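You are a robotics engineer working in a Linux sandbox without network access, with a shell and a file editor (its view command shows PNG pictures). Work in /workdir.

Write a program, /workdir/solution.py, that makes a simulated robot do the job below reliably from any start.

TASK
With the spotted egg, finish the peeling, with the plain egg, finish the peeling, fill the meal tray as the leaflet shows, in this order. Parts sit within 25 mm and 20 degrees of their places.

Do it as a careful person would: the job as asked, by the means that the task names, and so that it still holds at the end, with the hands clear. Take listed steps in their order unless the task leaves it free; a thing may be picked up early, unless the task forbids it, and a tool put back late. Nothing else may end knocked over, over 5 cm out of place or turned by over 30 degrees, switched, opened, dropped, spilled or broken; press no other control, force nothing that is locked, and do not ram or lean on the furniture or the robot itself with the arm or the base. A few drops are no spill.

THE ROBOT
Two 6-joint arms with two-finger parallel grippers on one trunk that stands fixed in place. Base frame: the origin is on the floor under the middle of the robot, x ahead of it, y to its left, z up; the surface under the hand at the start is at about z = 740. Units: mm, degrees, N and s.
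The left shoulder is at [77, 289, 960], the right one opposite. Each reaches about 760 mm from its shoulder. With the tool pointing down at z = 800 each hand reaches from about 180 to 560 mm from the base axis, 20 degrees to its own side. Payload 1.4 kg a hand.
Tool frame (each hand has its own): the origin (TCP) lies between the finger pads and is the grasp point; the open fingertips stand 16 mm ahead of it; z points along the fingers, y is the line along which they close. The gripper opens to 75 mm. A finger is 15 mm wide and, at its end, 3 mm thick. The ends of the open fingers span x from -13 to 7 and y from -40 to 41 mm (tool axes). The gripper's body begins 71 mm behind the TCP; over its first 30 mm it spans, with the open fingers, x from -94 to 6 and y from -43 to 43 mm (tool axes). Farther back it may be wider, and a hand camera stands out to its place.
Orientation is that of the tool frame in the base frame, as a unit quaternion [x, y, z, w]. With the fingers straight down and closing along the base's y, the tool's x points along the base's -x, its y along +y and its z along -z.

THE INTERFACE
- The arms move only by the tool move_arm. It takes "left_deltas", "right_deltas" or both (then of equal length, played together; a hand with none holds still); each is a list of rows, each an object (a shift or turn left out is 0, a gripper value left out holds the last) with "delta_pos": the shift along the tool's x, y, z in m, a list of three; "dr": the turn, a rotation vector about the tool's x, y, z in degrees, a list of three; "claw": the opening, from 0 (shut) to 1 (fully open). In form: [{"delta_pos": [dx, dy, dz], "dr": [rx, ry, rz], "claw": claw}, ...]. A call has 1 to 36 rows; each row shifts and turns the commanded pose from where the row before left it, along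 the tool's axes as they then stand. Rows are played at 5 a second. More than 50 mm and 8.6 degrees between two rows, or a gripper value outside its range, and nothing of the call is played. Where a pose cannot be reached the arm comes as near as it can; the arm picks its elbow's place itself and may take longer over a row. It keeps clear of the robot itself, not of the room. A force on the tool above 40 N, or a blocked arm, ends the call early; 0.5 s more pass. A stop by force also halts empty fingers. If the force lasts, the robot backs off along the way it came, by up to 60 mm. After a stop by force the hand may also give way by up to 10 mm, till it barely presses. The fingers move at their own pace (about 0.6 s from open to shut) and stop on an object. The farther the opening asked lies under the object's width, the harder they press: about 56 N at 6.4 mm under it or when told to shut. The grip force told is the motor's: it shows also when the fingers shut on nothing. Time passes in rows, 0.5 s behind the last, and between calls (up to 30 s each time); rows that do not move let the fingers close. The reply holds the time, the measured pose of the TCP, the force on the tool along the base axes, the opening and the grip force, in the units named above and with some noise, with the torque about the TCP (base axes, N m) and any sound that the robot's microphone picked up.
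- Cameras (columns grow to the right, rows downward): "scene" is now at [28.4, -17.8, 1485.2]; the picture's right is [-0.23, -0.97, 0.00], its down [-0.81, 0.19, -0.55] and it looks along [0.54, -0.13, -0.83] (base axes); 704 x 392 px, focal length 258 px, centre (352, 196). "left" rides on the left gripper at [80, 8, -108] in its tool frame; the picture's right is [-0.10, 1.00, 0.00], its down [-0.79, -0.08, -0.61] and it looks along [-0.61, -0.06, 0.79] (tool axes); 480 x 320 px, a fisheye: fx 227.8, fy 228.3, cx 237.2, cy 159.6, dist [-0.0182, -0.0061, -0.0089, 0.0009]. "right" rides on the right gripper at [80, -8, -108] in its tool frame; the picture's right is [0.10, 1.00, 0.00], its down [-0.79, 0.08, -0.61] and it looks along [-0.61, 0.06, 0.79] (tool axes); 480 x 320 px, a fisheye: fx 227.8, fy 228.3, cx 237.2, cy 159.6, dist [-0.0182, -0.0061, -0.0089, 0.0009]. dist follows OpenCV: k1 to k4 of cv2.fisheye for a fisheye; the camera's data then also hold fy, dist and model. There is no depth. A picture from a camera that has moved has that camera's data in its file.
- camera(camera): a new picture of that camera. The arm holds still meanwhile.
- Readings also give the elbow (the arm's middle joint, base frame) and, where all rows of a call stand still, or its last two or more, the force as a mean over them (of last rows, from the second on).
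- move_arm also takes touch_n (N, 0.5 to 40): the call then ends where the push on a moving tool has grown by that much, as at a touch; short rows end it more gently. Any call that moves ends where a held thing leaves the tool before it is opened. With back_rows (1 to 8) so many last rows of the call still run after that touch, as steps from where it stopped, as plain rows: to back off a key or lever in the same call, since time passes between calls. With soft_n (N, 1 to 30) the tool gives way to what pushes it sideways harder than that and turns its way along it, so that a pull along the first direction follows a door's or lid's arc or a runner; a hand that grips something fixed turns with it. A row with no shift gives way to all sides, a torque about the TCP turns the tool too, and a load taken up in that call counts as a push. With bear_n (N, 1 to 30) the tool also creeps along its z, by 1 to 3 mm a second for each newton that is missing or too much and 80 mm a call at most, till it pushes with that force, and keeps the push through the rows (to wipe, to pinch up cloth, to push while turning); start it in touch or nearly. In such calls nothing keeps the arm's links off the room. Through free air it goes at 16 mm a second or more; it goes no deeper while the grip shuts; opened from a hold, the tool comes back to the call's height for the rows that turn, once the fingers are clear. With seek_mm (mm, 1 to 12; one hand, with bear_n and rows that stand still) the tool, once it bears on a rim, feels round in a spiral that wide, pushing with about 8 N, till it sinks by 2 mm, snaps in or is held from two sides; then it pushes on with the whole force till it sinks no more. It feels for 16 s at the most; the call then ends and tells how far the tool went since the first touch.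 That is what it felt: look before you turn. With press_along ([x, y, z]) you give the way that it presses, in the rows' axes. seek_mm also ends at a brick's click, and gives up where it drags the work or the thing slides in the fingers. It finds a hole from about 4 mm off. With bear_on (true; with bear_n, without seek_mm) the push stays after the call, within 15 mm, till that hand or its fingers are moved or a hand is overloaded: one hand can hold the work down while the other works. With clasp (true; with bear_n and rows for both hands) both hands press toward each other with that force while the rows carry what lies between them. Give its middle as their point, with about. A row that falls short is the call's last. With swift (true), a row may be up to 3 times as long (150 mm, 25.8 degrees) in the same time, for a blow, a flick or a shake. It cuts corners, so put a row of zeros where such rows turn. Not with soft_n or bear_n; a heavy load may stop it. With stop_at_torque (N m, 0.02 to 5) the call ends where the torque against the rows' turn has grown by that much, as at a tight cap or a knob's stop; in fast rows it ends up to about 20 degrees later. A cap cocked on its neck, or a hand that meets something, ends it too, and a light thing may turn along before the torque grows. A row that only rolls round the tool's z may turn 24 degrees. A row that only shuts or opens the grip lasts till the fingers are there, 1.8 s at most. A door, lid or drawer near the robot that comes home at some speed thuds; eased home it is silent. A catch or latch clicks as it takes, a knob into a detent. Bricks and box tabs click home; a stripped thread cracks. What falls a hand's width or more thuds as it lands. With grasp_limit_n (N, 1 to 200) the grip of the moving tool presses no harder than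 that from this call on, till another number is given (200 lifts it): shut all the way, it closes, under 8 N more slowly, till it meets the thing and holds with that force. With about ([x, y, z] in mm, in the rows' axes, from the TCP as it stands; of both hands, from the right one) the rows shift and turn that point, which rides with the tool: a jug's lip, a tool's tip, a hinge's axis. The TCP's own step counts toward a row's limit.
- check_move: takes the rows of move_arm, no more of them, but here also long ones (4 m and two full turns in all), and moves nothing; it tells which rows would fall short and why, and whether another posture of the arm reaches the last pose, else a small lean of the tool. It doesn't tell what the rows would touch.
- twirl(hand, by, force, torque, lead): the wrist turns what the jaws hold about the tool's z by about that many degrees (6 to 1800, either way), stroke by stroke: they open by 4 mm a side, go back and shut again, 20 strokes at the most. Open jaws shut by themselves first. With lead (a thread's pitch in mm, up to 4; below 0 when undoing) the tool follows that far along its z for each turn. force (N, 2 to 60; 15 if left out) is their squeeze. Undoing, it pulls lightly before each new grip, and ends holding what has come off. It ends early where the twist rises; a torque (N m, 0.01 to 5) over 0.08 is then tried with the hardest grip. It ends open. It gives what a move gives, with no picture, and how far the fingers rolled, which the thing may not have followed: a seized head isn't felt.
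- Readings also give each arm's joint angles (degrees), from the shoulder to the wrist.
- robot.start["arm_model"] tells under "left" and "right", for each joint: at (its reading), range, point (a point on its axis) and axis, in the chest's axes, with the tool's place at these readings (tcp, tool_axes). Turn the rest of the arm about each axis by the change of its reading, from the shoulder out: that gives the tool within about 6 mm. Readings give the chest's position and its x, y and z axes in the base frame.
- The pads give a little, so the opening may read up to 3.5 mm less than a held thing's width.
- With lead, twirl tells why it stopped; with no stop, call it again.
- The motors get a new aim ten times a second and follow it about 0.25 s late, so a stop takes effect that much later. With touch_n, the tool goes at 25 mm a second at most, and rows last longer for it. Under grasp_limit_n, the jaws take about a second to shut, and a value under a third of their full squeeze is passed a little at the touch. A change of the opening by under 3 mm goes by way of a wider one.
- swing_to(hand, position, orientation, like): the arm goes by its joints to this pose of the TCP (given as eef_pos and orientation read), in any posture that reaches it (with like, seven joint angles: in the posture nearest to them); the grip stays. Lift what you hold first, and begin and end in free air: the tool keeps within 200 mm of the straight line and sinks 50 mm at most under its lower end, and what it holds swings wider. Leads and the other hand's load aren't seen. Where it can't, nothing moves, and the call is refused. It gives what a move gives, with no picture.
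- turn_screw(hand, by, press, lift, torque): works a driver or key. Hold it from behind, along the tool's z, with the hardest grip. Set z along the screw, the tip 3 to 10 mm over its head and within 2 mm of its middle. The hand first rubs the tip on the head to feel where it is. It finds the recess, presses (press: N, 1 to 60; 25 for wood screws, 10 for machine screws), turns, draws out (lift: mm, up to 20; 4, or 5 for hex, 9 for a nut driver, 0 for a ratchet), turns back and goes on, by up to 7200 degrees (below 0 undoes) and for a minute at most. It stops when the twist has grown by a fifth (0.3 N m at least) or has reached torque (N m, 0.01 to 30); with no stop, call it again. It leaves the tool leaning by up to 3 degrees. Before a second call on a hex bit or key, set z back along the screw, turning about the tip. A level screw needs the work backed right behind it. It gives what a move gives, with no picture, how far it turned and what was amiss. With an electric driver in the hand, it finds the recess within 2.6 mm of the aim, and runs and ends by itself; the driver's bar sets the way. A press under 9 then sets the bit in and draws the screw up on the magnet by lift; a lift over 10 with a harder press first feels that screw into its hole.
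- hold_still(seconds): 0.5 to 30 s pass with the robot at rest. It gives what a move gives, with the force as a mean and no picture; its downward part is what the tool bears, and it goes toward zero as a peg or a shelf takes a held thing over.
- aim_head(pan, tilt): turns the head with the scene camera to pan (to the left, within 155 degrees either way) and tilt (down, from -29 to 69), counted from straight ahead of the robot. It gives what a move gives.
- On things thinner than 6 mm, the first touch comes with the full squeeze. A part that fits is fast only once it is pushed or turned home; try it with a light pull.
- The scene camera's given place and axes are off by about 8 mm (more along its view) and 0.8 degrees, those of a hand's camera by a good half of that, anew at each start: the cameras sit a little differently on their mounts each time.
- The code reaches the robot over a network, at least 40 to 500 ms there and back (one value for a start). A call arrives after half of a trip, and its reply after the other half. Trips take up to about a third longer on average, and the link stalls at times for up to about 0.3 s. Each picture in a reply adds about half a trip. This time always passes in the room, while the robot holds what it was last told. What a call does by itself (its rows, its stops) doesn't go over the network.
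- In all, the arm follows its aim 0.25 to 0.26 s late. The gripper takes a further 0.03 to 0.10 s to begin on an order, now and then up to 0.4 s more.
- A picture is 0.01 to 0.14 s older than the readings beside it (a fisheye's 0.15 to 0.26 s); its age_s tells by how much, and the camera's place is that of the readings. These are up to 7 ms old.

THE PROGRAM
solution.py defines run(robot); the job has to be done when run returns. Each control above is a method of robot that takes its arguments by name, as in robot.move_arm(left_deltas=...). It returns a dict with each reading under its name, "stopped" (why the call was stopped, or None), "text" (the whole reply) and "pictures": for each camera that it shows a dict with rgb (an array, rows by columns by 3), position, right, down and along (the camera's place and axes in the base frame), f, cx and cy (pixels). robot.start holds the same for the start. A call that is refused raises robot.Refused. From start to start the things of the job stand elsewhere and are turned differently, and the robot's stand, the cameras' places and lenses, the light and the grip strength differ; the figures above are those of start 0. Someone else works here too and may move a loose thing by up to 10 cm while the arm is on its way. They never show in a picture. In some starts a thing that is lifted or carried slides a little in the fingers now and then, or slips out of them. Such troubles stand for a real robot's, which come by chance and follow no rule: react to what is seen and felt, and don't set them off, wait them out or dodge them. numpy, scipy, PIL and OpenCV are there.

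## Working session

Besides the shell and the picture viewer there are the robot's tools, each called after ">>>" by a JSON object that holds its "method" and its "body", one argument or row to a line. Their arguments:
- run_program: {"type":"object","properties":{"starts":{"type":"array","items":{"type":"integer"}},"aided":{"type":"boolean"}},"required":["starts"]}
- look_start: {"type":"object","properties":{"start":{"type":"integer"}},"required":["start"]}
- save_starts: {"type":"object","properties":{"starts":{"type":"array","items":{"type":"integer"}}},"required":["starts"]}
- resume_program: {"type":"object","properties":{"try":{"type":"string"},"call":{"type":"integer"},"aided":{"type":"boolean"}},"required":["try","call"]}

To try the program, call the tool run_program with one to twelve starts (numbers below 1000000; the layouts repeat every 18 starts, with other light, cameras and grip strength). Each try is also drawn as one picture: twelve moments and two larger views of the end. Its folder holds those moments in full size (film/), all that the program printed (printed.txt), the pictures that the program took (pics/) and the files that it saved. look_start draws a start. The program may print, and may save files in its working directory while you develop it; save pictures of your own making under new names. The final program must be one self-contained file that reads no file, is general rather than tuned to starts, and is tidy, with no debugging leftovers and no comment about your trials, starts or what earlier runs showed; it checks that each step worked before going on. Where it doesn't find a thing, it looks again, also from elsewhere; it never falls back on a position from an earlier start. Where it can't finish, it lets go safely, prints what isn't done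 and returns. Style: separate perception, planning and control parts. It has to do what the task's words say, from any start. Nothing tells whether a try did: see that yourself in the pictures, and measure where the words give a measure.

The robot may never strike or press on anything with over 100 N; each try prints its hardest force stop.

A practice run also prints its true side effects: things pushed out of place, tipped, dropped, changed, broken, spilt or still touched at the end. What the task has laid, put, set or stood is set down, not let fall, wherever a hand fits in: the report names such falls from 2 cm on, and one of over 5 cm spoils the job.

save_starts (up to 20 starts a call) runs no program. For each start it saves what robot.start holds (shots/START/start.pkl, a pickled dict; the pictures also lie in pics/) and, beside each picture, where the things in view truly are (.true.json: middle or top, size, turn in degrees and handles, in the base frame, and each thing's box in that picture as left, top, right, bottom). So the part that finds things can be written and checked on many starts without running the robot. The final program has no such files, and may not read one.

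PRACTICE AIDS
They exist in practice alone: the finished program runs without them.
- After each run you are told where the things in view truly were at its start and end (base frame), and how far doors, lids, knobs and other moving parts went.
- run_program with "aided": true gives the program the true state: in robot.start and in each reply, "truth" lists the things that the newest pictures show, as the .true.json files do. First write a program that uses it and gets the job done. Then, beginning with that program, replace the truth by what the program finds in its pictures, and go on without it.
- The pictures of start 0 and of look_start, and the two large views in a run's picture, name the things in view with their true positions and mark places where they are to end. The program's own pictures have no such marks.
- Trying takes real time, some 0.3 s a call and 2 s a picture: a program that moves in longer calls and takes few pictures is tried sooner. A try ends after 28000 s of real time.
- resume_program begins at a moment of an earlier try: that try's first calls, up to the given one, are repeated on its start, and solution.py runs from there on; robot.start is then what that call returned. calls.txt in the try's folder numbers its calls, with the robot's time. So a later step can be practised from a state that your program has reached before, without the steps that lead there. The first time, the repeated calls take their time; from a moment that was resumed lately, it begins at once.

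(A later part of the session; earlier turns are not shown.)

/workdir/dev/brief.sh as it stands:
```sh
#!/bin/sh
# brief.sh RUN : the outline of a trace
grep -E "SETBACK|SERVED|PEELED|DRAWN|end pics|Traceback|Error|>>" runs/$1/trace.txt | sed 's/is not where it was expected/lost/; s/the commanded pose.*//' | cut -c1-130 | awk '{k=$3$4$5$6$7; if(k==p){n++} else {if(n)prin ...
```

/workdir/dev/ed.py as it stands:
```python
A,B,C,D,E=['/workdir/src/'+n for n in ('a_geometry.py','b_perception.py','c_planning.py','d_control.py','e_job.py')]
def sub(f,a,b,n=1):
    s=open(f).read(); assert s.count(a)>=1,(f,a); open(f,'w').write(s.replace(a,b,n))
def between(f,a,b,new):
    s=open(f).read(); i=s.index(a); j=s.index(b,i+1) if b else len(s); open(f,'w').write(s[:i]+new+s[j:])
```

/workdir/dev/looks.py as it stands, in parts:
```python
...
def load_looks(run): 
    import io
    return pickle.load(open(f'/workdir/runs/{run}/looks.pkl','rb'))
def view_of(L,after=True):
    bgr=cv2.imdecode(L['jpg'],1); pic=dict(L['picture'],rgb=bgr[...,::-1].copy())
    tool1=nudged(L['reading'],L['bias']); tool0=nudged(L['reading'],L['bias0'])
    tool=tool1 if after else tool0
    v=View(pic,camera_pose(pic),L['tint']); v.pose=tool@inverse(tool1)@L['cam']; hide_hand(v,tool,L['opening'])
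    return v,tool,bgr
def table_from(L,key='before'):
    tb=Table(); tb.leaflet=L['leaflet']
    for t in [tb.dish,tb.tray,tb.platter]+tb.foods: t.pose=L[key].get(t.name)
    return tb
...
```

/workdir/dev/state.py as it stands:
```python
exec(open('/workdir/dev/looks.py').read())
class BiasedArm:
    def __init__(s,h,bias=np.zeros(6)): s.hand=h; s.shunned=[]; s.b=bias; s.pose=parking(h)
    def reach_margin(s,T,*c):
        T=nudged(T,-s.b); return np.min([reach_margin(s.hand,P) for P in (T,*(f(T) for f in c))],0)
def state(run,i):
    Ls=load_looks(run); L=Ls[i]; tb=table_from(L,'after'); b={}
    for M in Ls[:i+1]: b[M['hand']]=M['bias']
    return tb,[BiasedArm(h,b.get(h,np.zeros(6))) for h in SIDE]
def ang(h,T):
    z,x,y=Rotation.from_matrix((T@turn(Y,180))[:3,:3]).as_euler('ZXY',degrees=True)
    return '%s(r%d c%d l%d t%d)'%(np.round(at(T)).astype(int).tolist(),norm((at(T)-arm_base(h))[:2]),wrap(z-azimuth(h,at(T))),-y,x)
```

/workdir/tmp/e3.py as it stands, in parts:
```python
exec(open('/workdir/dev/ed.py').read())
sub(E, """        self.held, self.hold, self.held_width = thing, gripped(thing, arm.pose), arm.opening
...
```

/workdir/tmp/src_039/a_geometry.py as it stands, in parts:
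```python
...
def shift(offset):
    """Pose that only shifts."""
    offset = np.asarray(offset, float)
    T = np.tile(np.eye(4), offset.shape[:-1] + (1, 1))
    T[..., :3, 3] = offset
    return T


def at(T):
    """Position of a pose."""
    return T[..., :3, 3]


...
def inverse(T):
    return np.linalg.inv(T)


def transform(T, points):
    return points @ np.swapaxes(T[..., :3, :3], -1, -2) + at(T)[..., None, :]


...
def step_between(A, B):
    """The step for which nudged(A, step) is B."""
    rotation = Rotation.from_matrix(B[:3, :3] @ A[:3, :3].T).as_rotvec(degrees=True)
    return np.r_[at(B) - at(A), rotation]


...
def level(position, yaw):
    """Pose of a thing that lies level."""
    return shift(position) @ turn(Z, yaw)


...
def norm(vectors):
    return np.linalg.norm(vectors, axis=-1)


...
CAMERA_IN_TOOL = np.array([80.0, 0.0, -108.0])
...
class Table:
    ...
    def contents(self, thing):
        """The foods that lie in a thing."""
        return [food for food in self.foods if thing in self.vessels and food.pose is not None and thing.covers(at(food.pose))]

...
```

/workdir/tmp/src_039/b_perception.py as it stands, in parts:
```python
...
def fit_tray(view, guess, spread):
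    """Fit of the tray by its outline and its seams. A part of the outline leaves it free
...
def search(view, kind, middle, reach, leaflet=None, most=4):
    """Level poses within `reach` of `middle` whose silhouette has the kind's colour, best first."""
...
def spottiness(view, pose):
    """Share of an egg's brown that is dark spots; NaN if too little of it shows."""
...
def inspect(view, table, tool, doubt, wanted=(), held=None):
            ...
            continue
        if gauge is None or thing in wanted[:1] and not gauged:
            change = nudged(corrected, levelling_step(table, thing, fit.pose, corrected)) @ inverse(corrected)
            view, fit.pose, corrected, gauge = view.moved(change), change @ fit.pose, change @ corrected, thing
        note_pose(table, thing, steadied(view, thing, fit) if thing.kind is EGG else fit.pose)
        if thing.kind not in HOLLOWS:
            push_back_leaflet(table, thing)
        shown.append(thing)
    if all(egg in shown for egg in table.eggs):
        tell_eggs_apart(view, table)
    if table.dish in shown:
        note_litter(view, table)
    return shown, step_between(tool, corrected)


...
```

View /workdir/tmp/a.png

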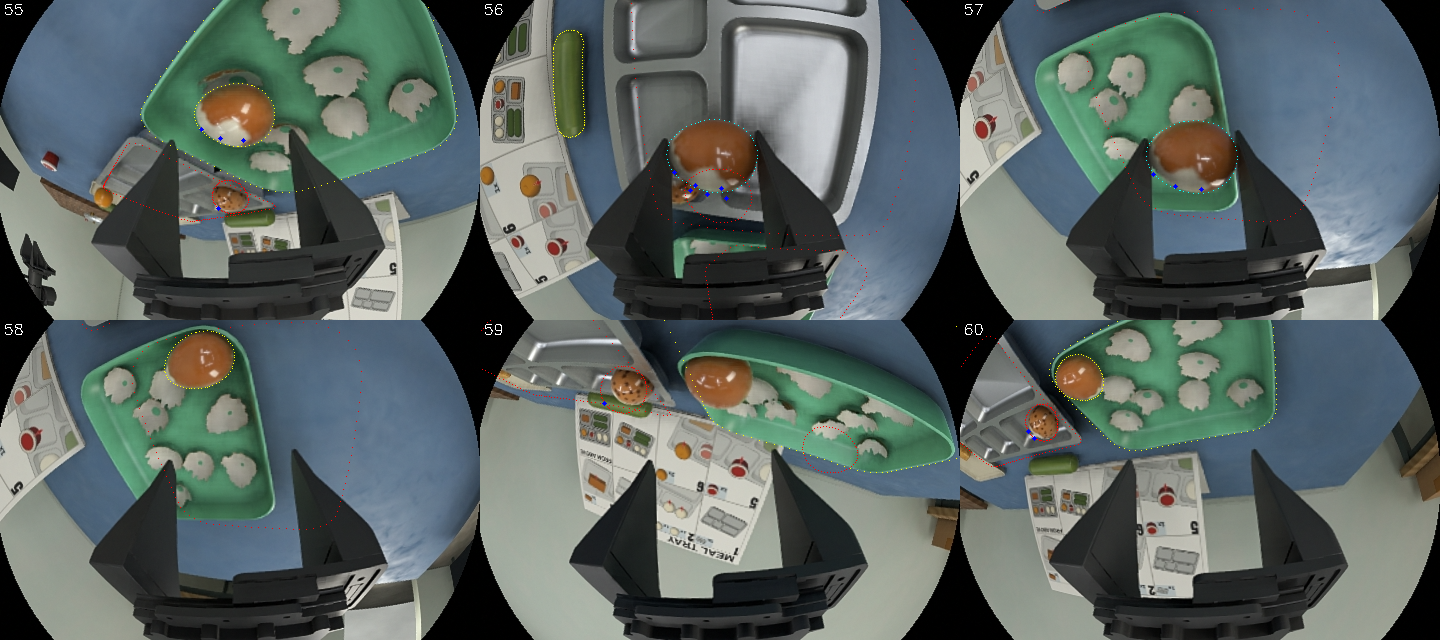

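```bash
cd /workdir; cat > tmp/t11.py <<'E'
exec(open('/workdir/dev/state.py').read())
np.set_printoptions(precision=1,suppress=True,linewidth=200)
Ls=load_looks('041_start89')
for k in (44,55,56,57,58):
    L=Ls[k]; print(k,{a:b for a,b in L['picture'].items() if a in('position','age_s')}, 'reading',at(L['reading']),'cam by reading',transform(L['reading'],CAMERA_IN_TOOL[None])[0], 'bias',L['bias'],[(t['name'][:6],t['centre']) for t in L['truth']])
L=Ls[56]; v,tool,bgr=view_of(L); tb=table_from(L,'after')
t=[t for t in L['truth'] if 'tray' in t['name']][0]; T=level(t['centre'],t['yaw'])
for d in ([40,-16,0],[30,-12,0]):
  f=fit_tray(v,shift(d)@T,(25,25,15,8,8,6)); print(f.agreeing,f.visible,step_between(T,f.pose))
  print('tool step',step_between(tool,T@inverse(f.pose)@tool))
E
python tmp/t11.py; ls runs/041_start89/film; sed -n 414,424p runs/041_start89/calls.txt | cut -c1-200
```

```text
44 {'position': array([566.4,   3. , 935.4]), 'age_s': 0.226} reading [594.7  51.1 812.7] cam by reading [574.4   4.  936.9] bias [ 0.   0.  10.3 -2.9 -4.3  0. ] [('spotte', [590.0, 51.0, 814.0]), ('plain ', [513.0, 188.0, 765.0]), ('steel ', [538.0, -50.0, 753.0]), ('rice c', [514.0, -480.0, 758.0]), ('rice c', [708.0, -41.0, 758.0]), ('fried ', [567.0, -274.0, 753.0]), ('chilli', [300.0, -237.0, 754.0]), ('tanger', [457.0, -305.0, 767.0]), ('green ', [548.0, 221.0, 755.0]), ('leafle', [849.0, 15.0, 873.0]), ('servin', [565.0, -325.0, 747.0])]
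55 {'position': array([426.4, 290.8, 873.2]), 'age_s': 0.21} reading [486.  197.6 797.8] cam by reading [421.1 286.5 875. ] bias [ 0.   0.   4.8 -2.2 -5.7  0. ] [('spotte', [591.0, 53.0, 765.0]), ('plain ', [487.0, 189.0, 765.0]), ('steel ', [537.0, -50.0, 753.0]), ('rice c', [514.0, -480.0, 758.0]), ('rice c', [708.0, -41.0, 758.0]), ('fried ', [567.0, -274.0, 753.0]), ('chilli', [300.0, -237.0, 754.0]), ('tanger', [457.0, -305.0, 767.0]), ('green ', [521.0, 222.0, 755.0]), ('leafle', [849.0, 15.0, 873.0]), ('servin', [565.0, -325.0, 747.0])]
56 {'position': array([558.7, -55.6, 919.6]), 'age_s': 0.212} reading [581.9   2.  800. ] cam by reading [566.7 -55.2 920.6] bias [ 0.   0.   4.1 -3.9 -4.6  0. ] [('spotte', [591.0, 53.0, 765.0]), ('plain ', [545.0, 18.0, 798.0]), ('steel ', [537.0, -50.0, 753.0]), ('rice c', [514.0, -480.0, 758.0]), ('rice c', [708.0, -41.0, 758.0]), ('fried ', [567.0, -274.0, 753.0]), ('chilli', [300.0, -237.0, 754.0]), ('tanger', [457.0, -305.0, 767.0]), ('green ', [521.0, 222.0, 755.0]), ('leafle', [849.0, 15.0, 873.0]), ('servin', [565.0, -325.0, 747.0])]
57 {'position': array([502.4, 100.3, 909.7]), 'age_s': 0.225} reading [522.9 193.5 814.6] cam by reading [510.3 100.3 910.6] bias [ 0.   0.   1.4 -2.7 -5.3  0. ] [('spotte', [591.0, 53.0, 765.0]), ('plain ', [523.0, 197.0, 815.0]), ('steel ', [537.0, -50.0, 753.0]), ('rice c', [514.0, -480.0, 758.0]), ('rice c', [708.0, -41.0, 758.0]), ('fried ', [567.0, -274.0, 753.0]), ('chilli', [300.0, -237.0, 754.0]), ('tanger', [457.0, -305.0, 767.0]), ('green ', [593.0, 226.0, 755.0]), ('leafle', [849.0, 15.0, 873.0]), ('servin', [565.0, -325.0, 747.0])]
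58 {'position': array([494.1, 105.9, 926.5]), 'age_s': 0.228} reading [516.  196.9 829.5] cam by reading [501.9 105.9 927.4] bias [ 0.   0.   3.2 -2.7 -5.3  0. ] [('spotte', [591.0, 53.0, 765.0]), ('plain ', [548.0, 144.0, 766.0]), ('steel ', [537.0, -50.0, 753.0]), ('rice c', [514.0, -480.0, 758.0]), ('rice c', [708.0, -41.0, 758.0]), ('fried ', [567.0, -274.0, 753.0]), ('chilli', [300.0, -237.0, 754.0]), ('tanger', [457.0, -305.0, 767.0]), ('green ', [592.0, 226.0, 755.0]), ('leafle', [849.0, 15.0, 873.0]), ('servin', [565.0, -325.0, 747.0])]
0.9683544303797469 0.47956807435827054 [ 39.  -16.   -0.4  -0.6  -0.8  -0.8]
tool step [-39.2  15.5   1.    0.6   0.8   0.8]
0.9683544303797469 0.479568342579172 [ 39.  -16.   -0.4  -0.6  -0.8  -0.8]
tool step [-39.2  15.5   1.    0.6   0.8   0.8]
00_0s.png
01_48s.png
02_86s.png
03_141s.png
04_230s.png
05_318s.png
06_493s.png
07_658s.png
08_831s.png
09_1032s.png
10_1210s.png
11_1483s.png
414 868.8 s move_arm
415 871.1 s move_arm
416 880.1 s move_arm
417 882.5 s move_arm
418 884.1 s move_arm
419 885.4 s move_arm
420 887.1 s move_arm
421 888.2 s move_arm
422 888.6 s camera
423 899.2 s move_arm
424 900.3 s move_arm
```

```bash
cd /workdir; cp solution.py tmp/sol_041.py; cat > solution.py <<'E'
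import numpy as np
from PIL import Image
def show(tag, r):
    print(tag, r['t'], r['left_eef_pos'], r['left_elbow'], r['left_joint angles'], r['left_ft_force'], r['left_torque'], r['stopped'], [(t['name'], t['centre']) for t in r.get('truth') or [] if t['name'] in ('plain egg', 'green peeling dish')])
    print('   right', r['right_eef_pos'], r['right_elbow'], r['chest position'])
def run(robot):
    show('start', robot.start)
    for k in range(3):
        r = robot.camera(camera='scene'); Image.fromarray(np.asarray(r['pictures']['scene']['rgb'])[..., :3]).save('probe%d.png' % k)
        print([(t['name'], t['centre']) for t in r.get('truth') or [] if t['name'] in ('plain egg', 'green peeling dish')])
        show('still', robot.hold_still(seconds=0.5))
    r = robot.move_arm(left_deltas=[{}]); show('row', r); print(r['text'])
    r = robot.camera(camera='left'); print([(t['name'], t['centre']) for t in r.get('truth') or [] if t['name'] in ('plain egg', 'green peeling dish')])
E
grep -nE "^(34[0-3]) " runs/041_start89/moves.txt | cut -c1-220
```

```text
292:340 7 l[510, 271, 809](r451 c-23 l10 t-10) cmd-read [ 1.6 -1.6  5.8 -0.2 -0.6  0. ] trim [-0.9 -2.5 -2.2 -0.1  0.3 -0.2] open 54.4 F [-0.4, 0.1, -0.6] j [1.4, 59.6, 0.0, 54.3, 67.2, 77.8, -24.1]
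293:341 34 l[595, 51, 826](r589 c117 l-20 t-15) cmd-read [-0.8 -2.3 -2.8 -0.1  0.2  0. ] trim [0. 0. 4. 0. 0. 0.] open 53.7 F [0.9, 0.7, -0.3] j [17.6, 66.6, 0.0, 45.3, 53.2, 77.9, 109.8]
294:342 1 l[595, 51, 825](r589 c117 l-20 t-15) cmd-read [-0.7 -2.3 -2.5 -0.1  0.2  0. ] trim [0. 0. 4. 0. 0. 0.] open 53.7 F [-0.2, -0.3, -1.0] j [17.6, 66.6, 0.0, 45.3, 53.2, 78.0, 109.8]
```

>>> {"method": "resume_program", "body": {
  "try": "041_start89",
  "call": 417,
  "aided": true
}}

```text
start 89: the program ran to its end; ended at 887 s after 8 calls; force stops 0; side effects: none; picture: runs/042_start89/film.png
truly, at the start (base frame, mm): spotted egg middle [540.0, 270.0, 765.0], turned -16.0 degrees; plain egg middle [535.0, 188.0, 765.0], turned 9.0 degrees; steel meal tray middle [538.0, -50.0, 753.0], turned -94.0 degrees; rice cake roll middle [514.0, -480.0, 758.0], turned -177.0 degrees; rice cake roll middle [708.0, -41.0, 758.0], turned 82.0 degrees; fried tempeh middle [567.0, -274.0, 753.0], turned -171.0 degrees; chilli sauce tub middle [300.0, -237.0, 754.0], turned -7.0 degrees; tangerine middle [457.0, -305.0, 767.0], turned -90.0 degrees; green peeling dish middle [540.0, 230.0, 755.0], turned -90.0 degrees; serving platter middle [565.0, -325.0, 747.0], turned -90.0 degrees
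truly, at the end (base frame, mm): spotted egg middle [496.0, 251.0, 765.0], turned -64.0 degrees; plain egg middle [513.0, 160.0, 765.0], turned -163.0 degrees; steel meal tray middle [531.0, -49.0, 753.0], turned -91.0 degrees; rice cake roll middle [514.0, -480.0, 758.0], turned -177.0 degrees; rice cake roll middle [708.0, -41.0, 758.0], turned 82.0 degrees; fried tempeh middle [567.0, -274.0, 753.0], turned -171.0 degrees; chilli sauce tub middle [300.0, -237.0, 754.0], turned -7.0 degrees; tangerine middle [457.0, -305.0, 767.0], turned -90.0 degrees; green peeling dish middle [509.0, 197.0, 755.0], turned -90.0 degrees; leaflet middle [849.0, 15.0, 873.0], turned -90.0 degrees; serving platter middle [565.0, -325.0, 747.0], turned -90.0 degrees
 197.0, 755.0])]
   right [263.0, -467.6, 980.9] [110.0, -344.0, 1220.6] [-0.0, -0.1, 960.2]
[('plain egg', [513.0, 160.0, 765.0]), ('green peeling dish', [509.0, 197.0, 755.0])]
still 880.3 [594.2, -6.2, 782.0] [313.1, 185.8, 1019.3] [24.1, 77.3, 0.0, 30.3, 56.0, 82.3, 115.0] [1.8, -0.7, 0.1] [0.0, 0.0, -0.01] None [('plain egg', [513.0, 160.0, 765.0]), ('green peeling dish', [509.0, 197.0, 755.0])]
   right [263.0, -467.6, 980.9] [110.0, -344.0, 1220.6] [-0.0, -0.1, 960.2]
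[('plain egg', [513.0, 160.0, 765.0]), ('green peeling dish', [509.0, 197.0, 755.0])]
still 882.5 [594.1, -6.2, 781.8] [313.1, 185.8, 1019.3] [24.1, 77.3, 0.0, 30.3, 56.0, 82.3, 115.0] [1.2, 0.3, -0.8] [-0.02, 0.03, -0.01] None [('plain egg', [513.0, 160.0, 765.0]), ('green peeling dish', [509.0, 197.0, 755.0])]
   right [263.0, -467.6, 980.9] [110.0, -344.0, 1220.6] [-0.0, -0.1, 960.2]
[('plain egg', [513.0, 160.0, 765.0]), ('green peeling dish', [509.0, 197.0, 755.0])]
still 884.7 [594.0, -6.2, 781.6] [313.1, 185.8, 1019.3] [24.1, 77.3, 0.0, 30.4, 56.0, 82.3, 115.0] [1.1, -1.0, 0.6] [0.02, 0.03, -0.02] None [('plain egg', [513.0, 160.0, 765.0]), ('green peeling dish', [509.0, 197.0, 755.0])]
   right [263.0, -467.6, 980.9] [110.0, -344.0, 1220.6] [-0.0, -0.1, 960.2]
row 885.8 [594.0, -6.2, 781.5] [313.1, 185.8, 1019.3] [24.1, 77.3, 0.0, 30.4, 56.0, 82.3, 115.0] [0.9, -0.2, 0.2] [-0.02, 0.01, -0.02] None [('plain egg', [513.0, 160.0, 765.0]), ('green peeling dish', [509.0, 197.0, 755.0])]
   right [263.0, -467.6, 980.9] [110.0, -344.0, 1220.6] [-0.0, -0.1, 960.2]
t: 885.8
left_eef_pos: [594.0, -6.2, 781.5]
left_orientation: [-0.697, 0.7, -0.155, -0.013]
left_ft_force: [0.9, -0.2, 0.2]
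left_mean force: [1.6, -0.7, 0.29]
left_torque: [-0.02, 0.01, -0.02]
left_opening: 0.2
left_grasp_force: 0.0
left_joint angles: [24.1, 77.3, 0.0, 30.4, 56.0, 82.3, 115.0]
left_elbow: [313.1, 185.8, 1019.3]
right_eef_pos: [263.0, -467.6, 980.9]
right_orientation: [0.298, 0.954, 0.01, -0.025]
right_ft_force: [0.0, -0.2, 0.0]
right_mean force: [0.23, 0.0, -0.04]
right_torque: [-0.02, -0.02, 0.01]
right_opening: 74.7
right_grasp_force: 0.0
right_joint angles: [-38.9, 10.4, 0.0, 93.6, 79.1, 89.9, -4.2]
right_elbow: [110.0, -344.0, 1220.6]
left joints allow a turn about the tool's z of: [10.0, 0.0]
chest position: [-0.0, -0.1, 960.2]
chest axes: [[1.0, 0.0, 0.0], [0.0, 1.0, 0.0], [0.0, 0.0, 1.0]]
head pan, tilt: [-4.9, 56.1]
[('plain egg', [513.0, 160.0, 765.0]), ('green peeling dish', [509.0, 197.0, 755.0])]
```

```bash
cd /workdir; cp tmp/sol_041.py solution.py; cat > tmp/t12.py <<'E'
import re,glob
rows=[]
for f in sorted(glob.glob('/workdir/runs/0[234]*/moves.txt')):
    run=f.split('/')[-2]; M={}
    for l in open(f):
        m=re.search(r'^(\d+) .* j \[(.*)\]',l)
        if m: M[int(m[1])]=([float(x) for x in m[2].split(',')],l)
    low=[(j[3],k) for k,(j,l) in M.items() if j[3]<22]
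    if low: print(run,'min elbow',sorted(low)[:5],len(low))
    for l in open(f.replace('moves','trace')):
        m=re.search(r'^ *(\d+) t\d+ look#(\d+) (\S+ \S+ \S+ \S+ \S+ \S+)',l)
        if m and int(m[1])-1 in M and M[int(m[1])-1][0][3]<30: rows.append((M[int(m[1])-1][0][3],run,m[2],m[3],re.findall(r'\w{3,4}\(-?\d+,-?\d+,-?\d+',l)[:2]))
for r in sorted(rows)[:45]: print(*r)
E
python tmp/t12.py; grep -l "blocked" runs/*/trace.txt; sed -n '/^def reach_margin/,/^$/p' src/a_geometry.py
```

```text
033_start53 min elbow [(17.7, 97), (18.2, 98), (18.3, 99), (20.9, 112)] 4
033_start89 min elbow [(17.1, 90), (18.1, 89), (18.1, 91), (18.3, 74), (21.2, 73)] 5
036_start71 min elbow [(17.8, 12)] 1
037_start35 min elbow [(19.1, 70), (20.9, 73), (20.9, 74)] 3
041_start29 min elbow [(19.9, 442)] 1
041_start37 min elbow [(19.7, 337)] 1
041_start38 min elbow [(16.1, 506), (16.2, 505), (16.3, 522), (16.7, 521), (19.5, 535)] 6
041_start89 min elbow [(18.3, 418), (18.3, 419), (18.6, 417), (19.4, 420), (19.4, 421)] 5
19.4 041_start89 56 l[582, 2, 804](r600 c121 l-15 t-12) ['seco(41,-17,-0', 'plai(39,-16,-1']
23.8 041_start38 51 l[646, -77, 824](r697 c-41 l43 t30) ['tray(4,-6,0', 'spot(5,-10,0']
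24.9 041_start29 85 r[629, 36, 837](r660 c-2 l45 t7) ['tang(20,3,-0', 'temp(23,-6,0']
27.1 041_start38 74 r[741, -304, 827](r680 c0 l49 t0) ['tub(-0,-2,0']
27.4 041_start28 79 l[604, -32, 824](r637 c-31 l40 t0) ['tray(-1,-1,0', 'temp(1,-10,0']
28.5 033_start53 19 r[778, -70, 849](r753 c-100 l0 t68) ['seco(18,4,-0']
28.6 041_start33 40 l[588, 61, 808](r580 c121 l-14 t0) ['tray(12,-9,0', 'plai(9,-7,2']
28.9 041_start38 52 l[639, -75, 827](r689 c-54 l26 t41) ['tray(3,-5,0', 'spot(4,-8,-1']
29.0 041_start38 80 r[740, -304, 826](r679 c0 l49 t0) ['tub(1,-1,0']
29.1 033_start71 17 r[773, -63, 862](r751 c-61 l35 t65) ['seco(15,5,-0']
29.3 041_start30 56 l[636, 83, 850](r615 c21 l30 t-10) ['tray(-2,1,0', 'seco(-1,-1,-1']
29.5 041_start38 77 r[739, -306, 825](r679 c0 l49 t0) ['tub(2,1,0']
29.9 033_start71 19 r[771, -63, 856](r749 c62 l34 t-64) ['seco(18,2,-0']
runs/025_start17/trace.txt
runs/033_start53/trace.txt
runs/033_start71/trace.txt
runs/033_start89/trace.txt
runs/036_start71/trace.txt
runs/041_start89/trace.txt
def reach_margin(hand, T):
    """How far a tool pose lies inside the arm's reach: the least of mm and degrees to spare."""
    q, spare = joints(hand, T)
    return np.minimum(spare, np.minimum(q - JOINT_LIMITS[:, 0], JOINT_LIMITS[:, 1] - q).min(-1))
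```

```bash
cd /workdir; T(){ grep -vE "plan cpu.*None|relay cpu|area" runs/$1/trace.txt | awk -v a="look#$2 " -v b="look#$3 " 'index($0,a){f=1} f{print} index($0,b){f=0}' | cut -c1-${4:-200}; echo; }; T 041_start29 64 65; T 041_start33 48 49; T 041_start41 47 48; cat > dev/t.sh <<'E'
#!/bin/sh
# t.sh RUN FROMLOOK TOLOOK [width]
grep -vE "plan cpu.*None|relay cpu|area" runs/$1/trace.txt | awk -v a="look#$2 " -v b="look#$3 " 'index($0,a){f=1} f{print} index($0,b){f=0}' | sed 's/bias \[[^]]*\] //' | cut -c1-${4:-200}; echo
E
chmod +x dev/t.sh; dev/brief.sh 041_start39; dev/brief.sh 041_start38;  dev/brief.sh 041_start29; dev/brief.sh 041_start28
```

```text
464 t791 look#64 r[667, -270, 810](r607 c-88 l16 t38) bias [12.6  1.5 -4. ] by [ 0.7  0.9 -0.8] plat(3,-6,0;3) seco(4,0,-0;3) cpu0.3
467 t795 down r[690, -271, 783](r630 c-87 l17 t37) miss [-0.2  0.1  0.6  0.2 -0.1  0.1]
468 t797 rested r[704, -270, 782](r644 c-87 l17 t40) miss [14.5  0.6 -0.4  0.6 -3.6 -0. ] aim [-14.5  -0.6 -29. ]
472 t803 scooped r[706, -271, 772](r646 c-88 l17 t41) miss [ 16.3  -0.5 -10.7   0.4  -4.   -0.4] aim [-16.3   0.5 -30.3] 41.0
474 t805 grip 30 r[709, -271, 772](r649 c-88 l17 t41) opening 35.9 force 31.0
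479 t815 look#65 r[600, -276, 824](r540 c-27 l17 t20) bias [ 5.5 -0.4 -1.9] by [-1.  -0.7  0.7] plat(1,-2,0;5) held seco(-2,-1,1;4) [ 0.2  0.4 -1.  -0.2  1.   1.1] cpu0.3

343 t551 look#48 r[670, -296, 812](r609 c-81 l17 t36) bias [ 3.5 -0.5 -1.1] by [0.3 0.  0. ] seco(1,0,-0;1) cpu0.2
347 t556 down r[690, -297, 781](r630 c-81 l18 t36) miss [-1.8 -2.  -1.1 -0.   0.3 -0.1]
348 t558 rested r[706, -296, 781](r646 c-80 l18 t40) miss [14.1 -0.5 -1.6 -0.  -3.7  0.1] aim [-14.1   0.5 -29.5]
352 t563 scooped r[709, -295, 772](r648 c-81 l18 t41) miss [ 17.    0.  -10.5   0.1  -4.3  -0.2] aim [-17.   -0.  -30.8] 45.5
354 t566 grip 30 r[708, -296, 770](r648 c-81 l18 t41) opening 36.1 force 28.1
359 t575 look#49 r[605, -306, 823](r544 c-20 l17 t21) bias [ 1.1 -0.6 -1. ] by [0.7 0.  0.2] plat(-1,-1,0;1) held seco(-1,-1,1;1) [ 1.6 -0.4 -2.8 -0.1  1.   1.2] cpu0.4

317 t550 look#47 r[653, -269, 816](r593 c-90 l8 t36) bias [ 3.1 -0.5 -1.5] by [ 0.9 -0.3  0.6] plat(-1,1,0;2) seco(1,3,-0;2) cpu0.3
319 t554 down r[678, -270, 783](r618 c-90 l8 t37) miss [ 2.3 -0.1  0.3 -0.2 -0.5 -0.1]
320 t556 rested r[690, -269, 779](r630 c-90 l8 t40) miss [14.5  0.7 -3.4  0.  -3.8 -0. ] aim [-14.5  -0.7 -26.3]
324 t560 scooped r[693, -268, 770](r633 c-91 l7 t41) miss [ 17.3   1.2 -12.8   0.2  -4.4  -0.1] aim [-17.3  -1.2 -27.5] 41.3
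326 t563 grip 30 r[692, -269, 767](r633 c-91 l7 t41) opening 35.1 force 32.0
331 t572 look#48 r[587, -280, 822](r527 c-30 l7 t20) bias [ 0.2 -1.8 -1.4] by [ 0.6 -1.1  0.3] plat(2,-1,0;2) held seco(-1,0,2;2) [-2.   0.3 -5.3  0.5  1.5  0.1] cpu0.3

122 t185 PEELED spotted egg True
227 t348 PEELED plain egg True
255 t395 SERVED spotted egg [ 6.4  2.5 10.9]
276 t431 SETBACK the tray leaves no way to go on
   (+1 more)
298 t469 SERVED plain egg [49.4 11.2  1.5]
298 t469 SETBACK the tray leaves no way to go on
342 t550 SERVED first roll [   2.3    1.1 -179.9]
390 t638 SERVED second roll [-2.3  1.1  0.9]
414 t675 SERVED tempeh [-0.8  1.2  0.2]
439 t718 SERVED tub [ -0.5   2.7 -74.8]
464 t758 SERVED tangerine [  -2.2   -0.8 -149.9]
475 t786 end pics 76 cpu 128
111 t152 PEELED spotted egg True
345 t492 PEELED plain egg True
380 t588 SERVED spotted egg [ 5.9 10.  -8.1]
403 t638 SETBACK the tray leaves no way to go on
415 t652 SERVED plain egg [ -3.3  -7.2 -11.7]
443 t702 SERVED first roll [ -0.6   2.5 179.7]
467 t746 SERVED second roll [ -9.4  -0.1 178.4]
491 t781 SERVED tempeh [-5.4  2.4  1.1]
501 t797 SETBACK the tub lost
   (+2 more)
563 t872 SERVED tub [   6.6    0.7 -180. ]
586 t907 SERVED tangerine [  -1.3   -0.  -176.8]
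606 t969 end pics 97 cpu 186
179 t272 PEELED spotted egg True
321 t493 PEELED plain egg True
353 t558 SERVED spotted egg [ 3.9 -2.9  0.5]
365 t582 SETBACK the plain egg was not between the fingers
   (+1 more)
424 t695    >> ["left hand out of reach, approached as far as the arm can: row 1 (row 1: the arm can't take that pose from this po
424 t695 SETBACK the left arm stopped: out of reach
427 t699 SERVED plain egg [-2.5  3.7 -0.4]
453 t747 SERVED first roll [   1.4    0.4 -179.7]
507 t857 SERVED second roll [   0.3    1.3 -179.1]
530 t895 SERVED tempeh [  -4.4    2.6 -179.7]
575 t973 SERVED tub [-2.6 -0.2 75.1]
607 t1062 SETBACK no way to get at the tangerine
610 t1067 SERVED tangerine [-13.8   8.3 -29.7]
631 t1116 end pics 94 cpu 209
122 t210 SETBACK the spotted egg was not between the fingers
189 t349 SETBACK no way to get at the spotted egg
   (+1 more)
275 t596 PEELED spotted egg True
405 t809 PEELED plain egg True
432 t867 SERVED spotted egg [ -1.5  -3.8 -13.3]
457 t916 SERVED plain egg [ 0.6 -6.2  0.5]
483 t967 SERVED first roll [  -2.5   -0.  -179.8]
510 t1018 SERVED second roll [   1.     1.3 -179.2]
523 t1051 DRAWN tempeh True [607.6 -49.4 749.5] 116.75288562700158
582 t1169 SERVED tempeh [ -0.4  -1.2 179. ]
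608 t1216 SERVED tub [  -0.9    2.1 -179.6]
633 t1262 SERVED tangerine [ 0.9 -0.5 99.1]
653 t1326 end pics 102 cpu 278
```

```bash
cd /workdir; grep -vE "area" runs/041_start39/trace.txt | awk '/SERVED spotted/{f=1} /SERVED first/{f=0} f' | sed 's/bias \[[^]]*\] //' | cut -c1-200; tail -8 runs/041_start39/trace.txt | cut -c1-200
```

```text
255 t395 SERVED spotted egg [ 6.4  2.5 10.9]
255 t395 plan cpu1.0 5.1 l[498, 250, 775](r441 c-11 l5 t0) -> l[495, -57, 773](r562 c47 l36 t0) gap8
258 t402 look#36 l[499, 249, 834](r442 c-11 l5 t0) by [ 0.2  0.3 -0.1] dish(-2,1,0;-1) plai(-2,2,0;-2)~21 cpu0.5
262 t407 look#37 l[498, 252, 803](r441 c-19 l5 t0) by [ 1.  -0.1 -0.1] dish(-2,1,0;-1) plai(-1,1,0;-0)~21 cpu0.5
263 t409 down l[499, 252, 774](r441 c-19 l4 t0) miss [-0.5  0.1 -0.9  0.1  0.  -0.2]
265 t413 grip 8 l[498, 252, 772](r440 c-19 l4 t0) opening 55.8 force 6.6
269 t421 look#38 l[495, -57, 822](r562 c48 l35 t0) by [-2.9  0.3  0. ] tray(2,1,0;-0) held plai(1,1,-1;-4)~27 same cpu0.7
274 t430 let go 61.3
276 t431 look#39 l[497, -58, 819](r564 c46 l36 t2) by [-0.3  0.1 -0. ] tray(3,2,0;-0) plai(56,9,0;-2)~3 spot(-49,-6,0;-5)~39 cpu2.0
276 t431 plan cpu0.5 None
276 t431 plan cpu0.1 None
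276 t431 relay cpu0.4 None
276 t431 SETBACK the tray leaves no way to go on
279 t438 let go 84.9
279 t438 plan cpu0.0 None
282 t442 look#40 l[418, 16, 869](r457 c0 l15 t0) by [-0.9  0.5 -0.4] tray(2,5,0;-0) cpu1.2
282 t442 plan cpu0.0 None
285 t445 look#41 l[456, -14, 879](r504 c0 l25 t0) by [ 0.2 -0.1  0.1] tray(4,5,0;-0) spot(-48,-4,0;-2)~48 cpu1.1
285 t445 plan cpu0.0 None
288 t448 look#42 l[508, -10, 880](r544 c0 l25 t0) by [0.2 0.  0.2] tray(4,5,0;-0) plai(55,11,0;-4)~2 spot(-49,-4,0;-2)~47 cpu1.2
288 t448 plan cpu0.5 None
288 t448 plan cpu0.1 None
288 t448 relay cpu0.4 None
288 t448 SETBACK the tray leaves no way to go on
291 t454 let go 84.9
291 t454 plan cpu0.0 None
294 t457 look#43 l[420, 20, 869](r456 c0 l15 t0) by [-0.7  0.1 -0.3] tray(1,4,0;-1) cpu1.2
294 t457 plan cpu0.0 None
298 t469 look#44 r[467, -74, 883](r465 c0 l13 t0) by [-3.5 -0.3  1.2] tray(-2,2,0;2) plat(5,8,0;2) spot(-53,-3,0;3)~46 plai(50,14,0;1)~4 cpu1.6
298 t469 plan cpu0.5 None
298 t469 plan cpu0.1 None
298 t469 relay cpu0.4 None
298 t469 SERVED plain egg [49.4 11.2  1.5]
298 t469 SETBACK the tray leaves no way to go on
301 t475 let go 85.0
301 t475 plan cpu0.0 None
305 t486 look#45 l[413, 19, 874](r450 c0 l15 t0) by [ 0.1 -0.  -0. ] tray(1,3,0;-1) cpu1.2
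305 t486 plan cpu0.0 None
308 t490 look#46 l[452, -12, 880](r501 c0 l24 t0) by [-0.  -0.1  0.2] tray(3,3,0;-1) spot(-49,-6,0;-2)~48 cpu1.1
308 t490 plan cpu0.0 None
311 t493 look#47 l[504, -12, 880](r542 c0 l25 t0) by [ 0.3 -0.   0.1] tray(4,5,0;-0) plai(54,10,0;-7)~1 spot(-48,-4,0;-1)~47 cpu1.1
311 t493 plan cpu2.3 6.4 r[581, -300, 770](r520 c80 l23 t0) -> r[495, 25, 770](r542 c-28 l23 t0) gap9
315 t509 look#48 r[581, -302, 830](r520 c80 l23 t0) by [ 3.   0.4 -0. ] plat(3,-0,0;3) firs(3,2,-0;2) tub(4,-1,0;0) seco(3,6,-0;2) cpu1.0
320 t517 look#49 r[576, -305, 800](r516 c80 l23 t0) by [ 0.1  0.2 -0. ] plat(3,-2,0;2) firs(3,-0,-0;2) tub(4,-3,0;0) cpu1.0
325 t524 down r[578, -308, 771](r518 c81 l22 t0) miss [ 2.4  0.1  0.5 -0.1 -0.4  0.1]
330 t530 grip 15 r[576, -308, 770](r515 c81 l23 t0) opening 36.6 force 15.6
334 t539 look#50 r[493, 23, 815](r540 c-27 l21 t0) by [-3.2 -0.   0.6] tray(-1,5,0;2) spot(1,7,0;1)~22 plai(1,6,0;-2)~28 held firs(-4,6,0;1) [-0.2  0.6 -2.4  0.   0.8  0.4] cpu1.2
340 t550 let go 44.1
342 t550 look#51 r[490, 38, 826](r547 c-27 l24 t-8) by [-1.   0.  -0.3] tray(-1,5,0;2) firs(-2,7,-1;1) plai(1,6,0;-2)~28 spot(1,7,0;-3)~21 cpu1.6
464 t758 SERVED tangerine [  -2.2   -0.8 -149.9]
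464 t758 plan cpu0.0 None
468 t770 look#72 l[503, -4, 879](r537 c0 l25 t0) bias [ 0.9 -0.8 -1.7] by [ 0.1 -0.   0. ] tray(2,3,0;-0) spot(2,0,0;-3)~22 plai(1,2,0;-7)~26 firs(3,1,-1;-1) tub(1,3,0;0) cpu1.7
468 t770 plan cpu0.0 None
471 t775 look#73 l[456, 88, 880](r449 c0 l15 t0) bias [ 0.1 -0.6 -2.1] by [ 0.5  0.1 -0.4] tray(1,6,0;-0) dish(2,1,0;-1) seco(2,4,-1;-1) firs(2,3,-1;-1) temp(1,6,0;-3) cpu1.4
471 t775 plan cpu0.0 None
474 t779 look#74 l[404, -32, 877](r478 c0 l15 t0) bias [-2.2 -1.  -1.8] by [-2.5  0.1 -0.1] tray(3,4,0;-1) tub(2,4,0;0) tang(2,4,-0;0) firs(4,2,-1;-1) plai(3,3,0;-6)~27 cpu1.6
475 t786 end pics 76 cpu 128
```

```bash
cd /workdir; sed -n '/^def egg_pixels/,/^def note_litter/p' src/b_perception.py; cat > tmp/t13.py <<'E'
exec(open('/workdir/dev/state.py').read())
for run in sorted(os.path.basename(r) for r in glob.glob('/workdir/runs/041_*')):
    Ls=load_looks(run); out=[]
    for k,L in enumerate(Ls):
        if 'spotted egg' in L['shown'] and 'plain egg' in L['shown']:
            v,tool,bgr=view_of(L); P=[L['after'][n] for n in ('spotted egg','plain egg')]
            t=[t for t in L['truth'] if t['name']=='spotted egg'][0]
            P.sort(key=lambda p:norm(at(p)-t['centre']))
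            out.append('%d:%.0f/%.0f'%(k,*[1000*spottiness(v,p) for p in P]))
    print(run,*out)
E
sed -i '1a import os' tmp/t13.py; python tmp/t13.py; python dev/looks.py 041_start39 4 3 "plain egg:70" 0 39 42 50
```

```text
def egg_pixels(view, poses):
    """Pixels of an egg's surface points, and how squarely each faces the camera."""
    points = transform(poses, EGG_POINTS)
    return view.project(points), dot(transform(attitude(poses), EGG_NORMALS), unit(at(view.pose) - points)).clip(0)


def egg_matches(view, poses, offsets):
    """How well an egg's brown and white match the picture, for each pose and each offset in pixels.
    Brown counts most, since loose shell and steel look like the white."""
    evidence = np.stack([2 * view.orange - 1, 1.4 * view.pale - 1 + 0.3 * view.orange]) * view.seen
    margin = 1 + np.abs(offsets).max()
    evidence = np.pad(evidence, ((0, 0), (2 * margin,) * 2, (2 * margin,) * 2)).astype(np.float32)
    _, height, width = evidence.shape
    pixels, facing = egg_pixels(view, poses)
    pixels = (np.round(pixels).astype(int) + 2 * margin).clip(margin, [width - margin, height - margin])
    cells = (EGG_BARE * height + pixels[..., 1]) * width + pixels[..., 0]
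    weights = (facing * EGG_AREAS).astype(np.float32)
    return np.stack([dot(evidence.take(cells + down * width + right), weights) for right, down in offsets], -1)


def fit_egg(view, egg, position, height_doubt):
    """Fit of an egg that lies near a position. The nearer that is to its last pose,
    the more it is held to its last attitude."""
    expected = egg.pose
    trust = ramp(norm(position - at(expected)), 45, 15)
    yaw, roll = combinations(yaw_of(expected) + np.arange(-180, 180, 15), np.arange(0, 360, 20))
    poses = shift(position) @ turn(Z, yaw) @ turn(X, roll)
    pixel_size = norm(position - at(view.pose)) / view.focal[0]
    offsets = np.round(np.stack(combinations(*[np.arange(-12, 12.1, 3)] * 2), -1) / pixel_size).astype(int)
    matches = egg_matches(view, poses, offsets)

    def likely(poses):
        alike = np.sum(poses[..., :3, :3] * expected[:3, :3], -2)
        return (0.01 + trust * 0.1) * alike[..., 0] + (0.01 + trust * 0.03) * alike[..., 2]

    scores, fits = matches.max(1) + likely(poses), []
    for _ in range(2):
        best = scores.argmax()
        middle = view.on_plane(view.project(position) + offsets[matches[best].argmax()], position[2])
        frame = level(middle, yaw[best])
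        fit = fit_outline(view.moved(inverse(frame)), EGG, turn(X, roll[best]), (5, 5, height_doubt, 12, 5, 12), (5, 3, 2), egg.scale)
        fits.append(replace(fit, pose=frame @ fit.pose))
        scores[(abs(wrap(yaw - yaw[best])) < 25) & (abs(wrap(roll - roll[best])) < 45)] = -9
    return max(fits, key=lambda fit: egg_match(view, fit.pose) + 0.2 * fit.agreeing + likely(fit.pose))


def egg_match(view, pose):
    return egg_matches(view, pose, [(0, 0)])[0]


def spottiness(view, pose):
    """Share of an egg's brown that is dark spots; NaN if too little of it shows."""
    size = int(4.5 * view.focal[0] / norm(at(pose) - at(view.pose))) * 2 + 1
    disc = cv2.getStructuringElement(cv2.MORPH_ELLIPSE, (size, size))
    dips = np.minimum(np.log(cv2.medianBlur(view.rgb[..., 0].copy(), size + 4) + 6.0) - view.log_red,
                      cv2.morphologyEx(view.log_red, cv2.MORPH_BLACKHAT, disc))
    pixels, facing = egg_pixels(view, pose @ turn(X, np.arange(-6, 7, 3)))
    brown = (facing * sample(view.seen, pixels) > 0.6) & ~EGG_BARE & (sample(view.orange, pixels) > 0.5)
    return np.mean(sample(dips, pixels)[brown] > 0.2) if brown.sum() > 60 else np.nan


def note_litter(view, table):
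041_start28 0:79/0 1:87/0 2:119/0 6:155/0 13:19/0 14:56/0 16:0/0 17:65/0 18:61/0 59:72/0 60:53/0 61:70/0 67:37/0 96:56/0 97:58/0
041_start29 0:48/0 1:88/0 2:70/0 7:106/0 8:124/0 9:164/0 13:129/0 19:48/0 20:83/0 21:120/0 22:92/0 23:54/0 24:91/0 29:40/0 30:36/0 31:120/0 37:46/0 38:88/0 39:34/0 40:65/0 42:nan/0 60:39/0 61:23/0 87:nan/0 88:nan/0 89:72/0 91:nan/0
041_start30 0:26/0 1:71/0 2:69/0 6:74/0 13:111/0 15:82/0 16:38/0 17:96/0 21:nan/0 29:41/0 30:nan/nan 32:nan/nan 34:68/0 35:66/0
041_start33 0:82/0 1:85/0 2:99/0 7:132/0 13:57/0 14:111/0 15:112/0 16:103/0 17:43/0 18:51/0 22:116/0 28:65/0 29:84/nan 31:57/nan 33:125/0 34:47/0 35:26/0 44:16/0 67:22/0 69:71/0
041_start34 0:72/0 1:100/0 2:92/0 6:106/0 7:91/0 13:54/0 15:73/0 16:nan/0 17:nan/0 22:nan/0 23:nan/0 27:nan/0 28:nan/nan 32:47/0 33:59/0 40:93/8 43:164/0 64:76/0
041_start36 0:82/0 1:113/0 2:91/0 6:90/0 17:nan/0 18:nan/0 22:nan/0 29:92/0 30:57/0 31:87/0 32:57/0 34:48/0 41:132/nan 45:66/0 68:nan/nan 69:nan/0 71:nan/nan
041_start37 0:75/0 1:95/0 2:98/0 6:75/0 12:63/0 13:68/0 15:105/0 16:90/0 17:130/0 21:nan/0 33:93/0 34:83/0 40:nan/0 43:84/0 44:76/0 62:nan/nan 63:57/0 65:97/nan
041_start38 0:62/0 1:107/0 2:142/0 6:122/0 13:27/0 16:nan/0 17:nan/0 22:52/0 23:nan/0 24:nan/0 29:56/0 30:47/0 31:nan/0 36:nan/0 37:nan/0 38:nan/0 44:nan/0 45:64/0 46:77/0 47:53/0 49:168/0 50:123/38 57:88/141 60:41/6 91:22/25 92:50/0
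041_start39 0:97/0 1:104/0 2:93/0 6:115/0 13:47/0 15:89/0 16:113/0 17:91/0 21:77/0 22:69/0 23:97/0 27:nan/0 28:nan/nan 30:nan/nan 32:83/0 33:88/0 39:99/126 42:20/0 44:9/0 47:7/0 50:63/0 51:30/0 72:7/0
041_start40 0:63/0 1:75/0 2:80/0 7:90/0 16:78/0 18:45/0 19:nan/0 20:77/0 25:nan/0 26:nan/0 32:nan/0 37:nan/0 44:nan/nan 47:15/0 48:8/0 66:nan/nan 67:0/0
041_start41 0:56/0 1:72/0 2:122/0 7:102/0 14:52/0 16:71/0 17:54/0 18:60/0 22:nan/0 23:nan/0 28:67/0 29:40/0 30:22/0 31:57/0 33:42/0 34:47/0 40:46/0 66:0/0 68:7/0
041_start89 0:89/0 1:84/0 2:112/0 7:107/0 17:nan/0 18:nan/0 23:57/0 24:35/0 25:41/0 30:66/0 31:48/0 32:47/0 37:42/0 42:78/0 43:117/0 70:157/47 99:92/0 100:191/34
```

View /workdir/tmp/a.png

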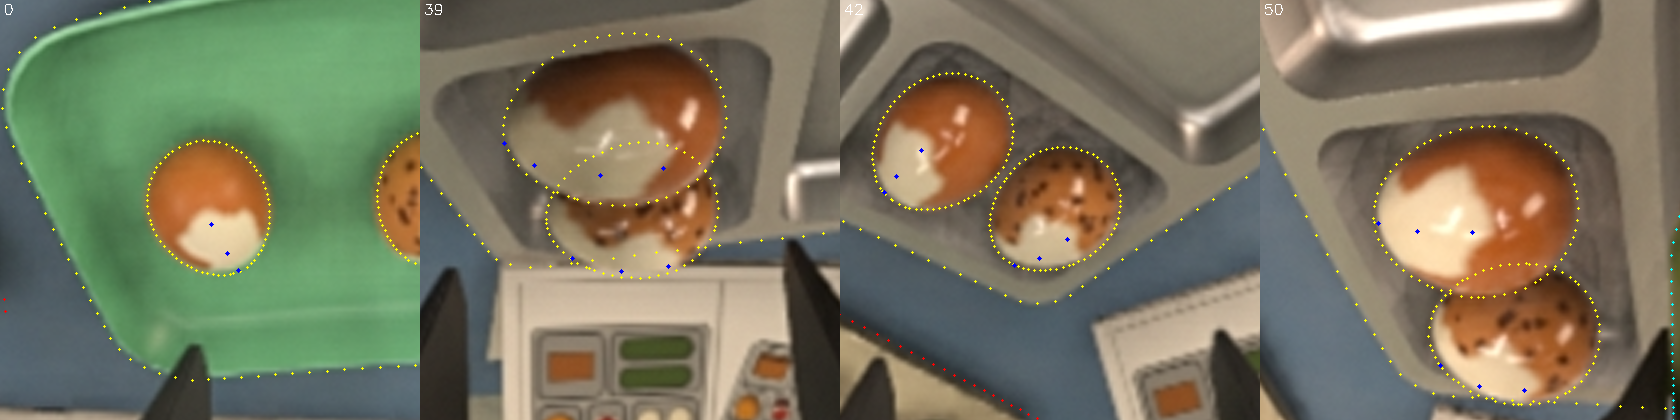

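```bash
cd /workdir; python - <<'E'
exec(open('dev/ed.py').read())
sub(B,"    if all(egg in shown for egg in table.eggs):","    if all(egg in shown and egg not in table.contents(table.tray) for egg in table.eggs):")
E
dev/t.sh 041_start38 55 61 190; dev/t.sh 041_start38 73 86 190;  python dev/looks.py 041_start38 4 2.2 "tub:75" 73 74 75 76 77 78 79 80 81 82 83 84
```

```text
387 t613 look#55 l[509, 222, 805](r455 c8 l10 t-10) by [-0.   0.1  0.1] dish(-2,-4,0;-1) plai(1,-3,0;7)~-22 cpu0.5
389 t616 down l[508, 215, 776](r455 c9 l11 t-9) miss [ 0.4  0.1  1.6  0.  -0.1  0.2]
391 t619 grip 8 l[507, 215, 772](r454 c9 l10 t-9) opening 53.7 force 10.7
395 t627 look#56 l[591, -75, 820](r650 c24 l42 t-10) by [-2.4  0.2 -0.1] tray(1,-5,0;-0) held plai(2,-3,1;5)~24 same cpu0.8
401 t637 let go 59.2
403 t638 look#57 l[589, -76, 827](r649 c27 l42 t-11) by [ 0.1  0.  -0. ] tray(2,-3,0;0) plai(62,8,0;5)~0 spot(-57,-14,-0;-4)~-17 cpu1.3
403 t638 SETBACK the tray leaves no way to go on
406 t644 let go 84.7
409 t646 look#58 l[507, 11, 862](r532 c0 l25 t0) by [-0.5  0.2 -0.2] tray(1,1,0;-1) cpu0.8
412 t650 look#59 l[526, -30, 857](r570 c0 l39 t0) by [-0.3  0.1  0.1] tray(1,-2,0;-0) spot(-56,-17,-0;-9)~-9 cpu0.9
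415 t652 look#60 l[580, -28, 862](r614 c0 l40 t0) by [ 0.3 -0.1 -0. ] tray(2,-1,0;-0) plai(4,-4,0;-5)~22 spot(4,-3,-0;-2)~-33 cpu1.2
415 t652 SERVED plain egg [ -3.3  -7.2 -11.7]
415 t652 plan cpu1.9 9.3 r[496, -439, 764](r457 c13 l41 t0) -> r[604, -2, 768](r620 c-32 l41 t0) gap9
419 t666 look#61 r[496, -440, 827](r458 c13 l42 t0) by [ 3.8 -0.7 -1.6] plat(1,-1,0;2) firs(4,-1,-0;2) cpu0.6

494 t790 look#73 r[665, -303, 845](r604 c0 l39 t0) by [ 1.7  1.1 -0.3] plat(1,-4,0;1) tub(0,0,0;0) cpu0.3
494 t790 plan cpu0.6 9.3 r[741, -306, 768](r680 c0 l50 t0) -> r[520, -69, 772](r514 c-29 l50 t0) gap9
497 t793 look#74 r[741, -304, 827](r680 c0 l49 t0) by [0.1 0.  0. ] tub(-0,-2,0;0) cpu0.2
501 t797 look#75 r[742, -308, 794](r681 c0 l50 t0) by [ 0.  0. -0.] MISSING tub cpu0.2
501 t797 SETBACK the tub is not where it was expected
506 t803 let go 75.5
509 t805 look#76 r[665, -306, 842](r604 c0 l39 t0) by [0.2 0.2 0. ] plat(0,-3,0;1) tub(-1,1,0;0) cpu0.3
509 t805 plan cpu0.5 11.4 r[740, -305, 768](r679 c0 l50 t0) -> r[520, -69, 772](r514 c-29 l50 t0) gap9
512 t808 look#77 r[739, -306, 825](r679 c0 l49 t0) by [ 1.1  0.  -0. ] tub(2,1,0;0) cpu0.2
517 t813 look#78 r[743, -305, 793](r682 c0 l50 t0) by [-0.  0. -0.] MISSING tub cpu0.2
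517 t813 SETBACK the tub is not where it was expected
522 t820 let go 75.9
525 t822 look#79 r[666, -304, 844](r605 c0 l39 t0) by [-0.6  0.2 -0. ] plat(0,-3,0;1) tub(-1,1,0;0) cpu0.3
525 t822 plan cpu0.5 13.9 r[740, -305, 768](r679 c0 l50 t0) -> r[520, -69, 772](r514 c-29 l50 t0) gap9
528 t825 look#80 r[740, -304, 826](r679 c0 l49 t0) by [ 0.5 -0.  -0. ] tub(1,-1,0;0) cpu0.2
531 t829 look#81 r[742, -305, 795](r682 c0 l50 t0) by [ 0.  0. -0.] MISSING tub cpu0.2
531 t829 SETBACK the tub is not where it was expected
536 t835 let go 77.3
539 t837 look#82 r[664, -305, 844](r604 c0 l39 t0) by [-0.4  0.1 -0.1] plat(0,-3,0;1) tub(-0,1,0;0) cpu0.3
539 t837 plan cpu0.5 16.5 r[740, -305, 768](r680 c0 l50 t0) -> r[520, -69, 772](r514 c-29 l50 t0) gap9
543 t841 look#83 r[740, -306, 826](r680 c0 l50 t0) by [ 0.2  0.  -0. ] tub(-0,-2,0;0) cpu0.2
546 t844 look#84 r[741, -306, 800](r681 c0 l50 t0) by [-0.1  0.   0. ] tub(-2,-2,0;0) cpu0.2
548 t847 down r[739, -309, 766](r678 c0 l49 t0) miss [ 0.2 -0.3 -1.5  0.1  0.2  0.2]
550 t850 grip 15 r[737, -308, 761](r677 c0 l49 t0) opening 46.1 force 13.7
555 t861 look#85 r[518, -70, 819](r512 c-29 l49 t0) by [-0.4 -0.5 -0.2] tray(-0,3,0;1) plat(3,7,0;1) held tub(-2,2,-0;0) same cpu1.4
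561 t871 let go 51.6
563 t872 look#86 r[521, -67, 817](r516 c-29 l49 t0) by [-0.4 -0.1  0. ] tray(-0,2,0;1) plat(4,7,0;1) tub(2,1,0;0) cpu1.4
```

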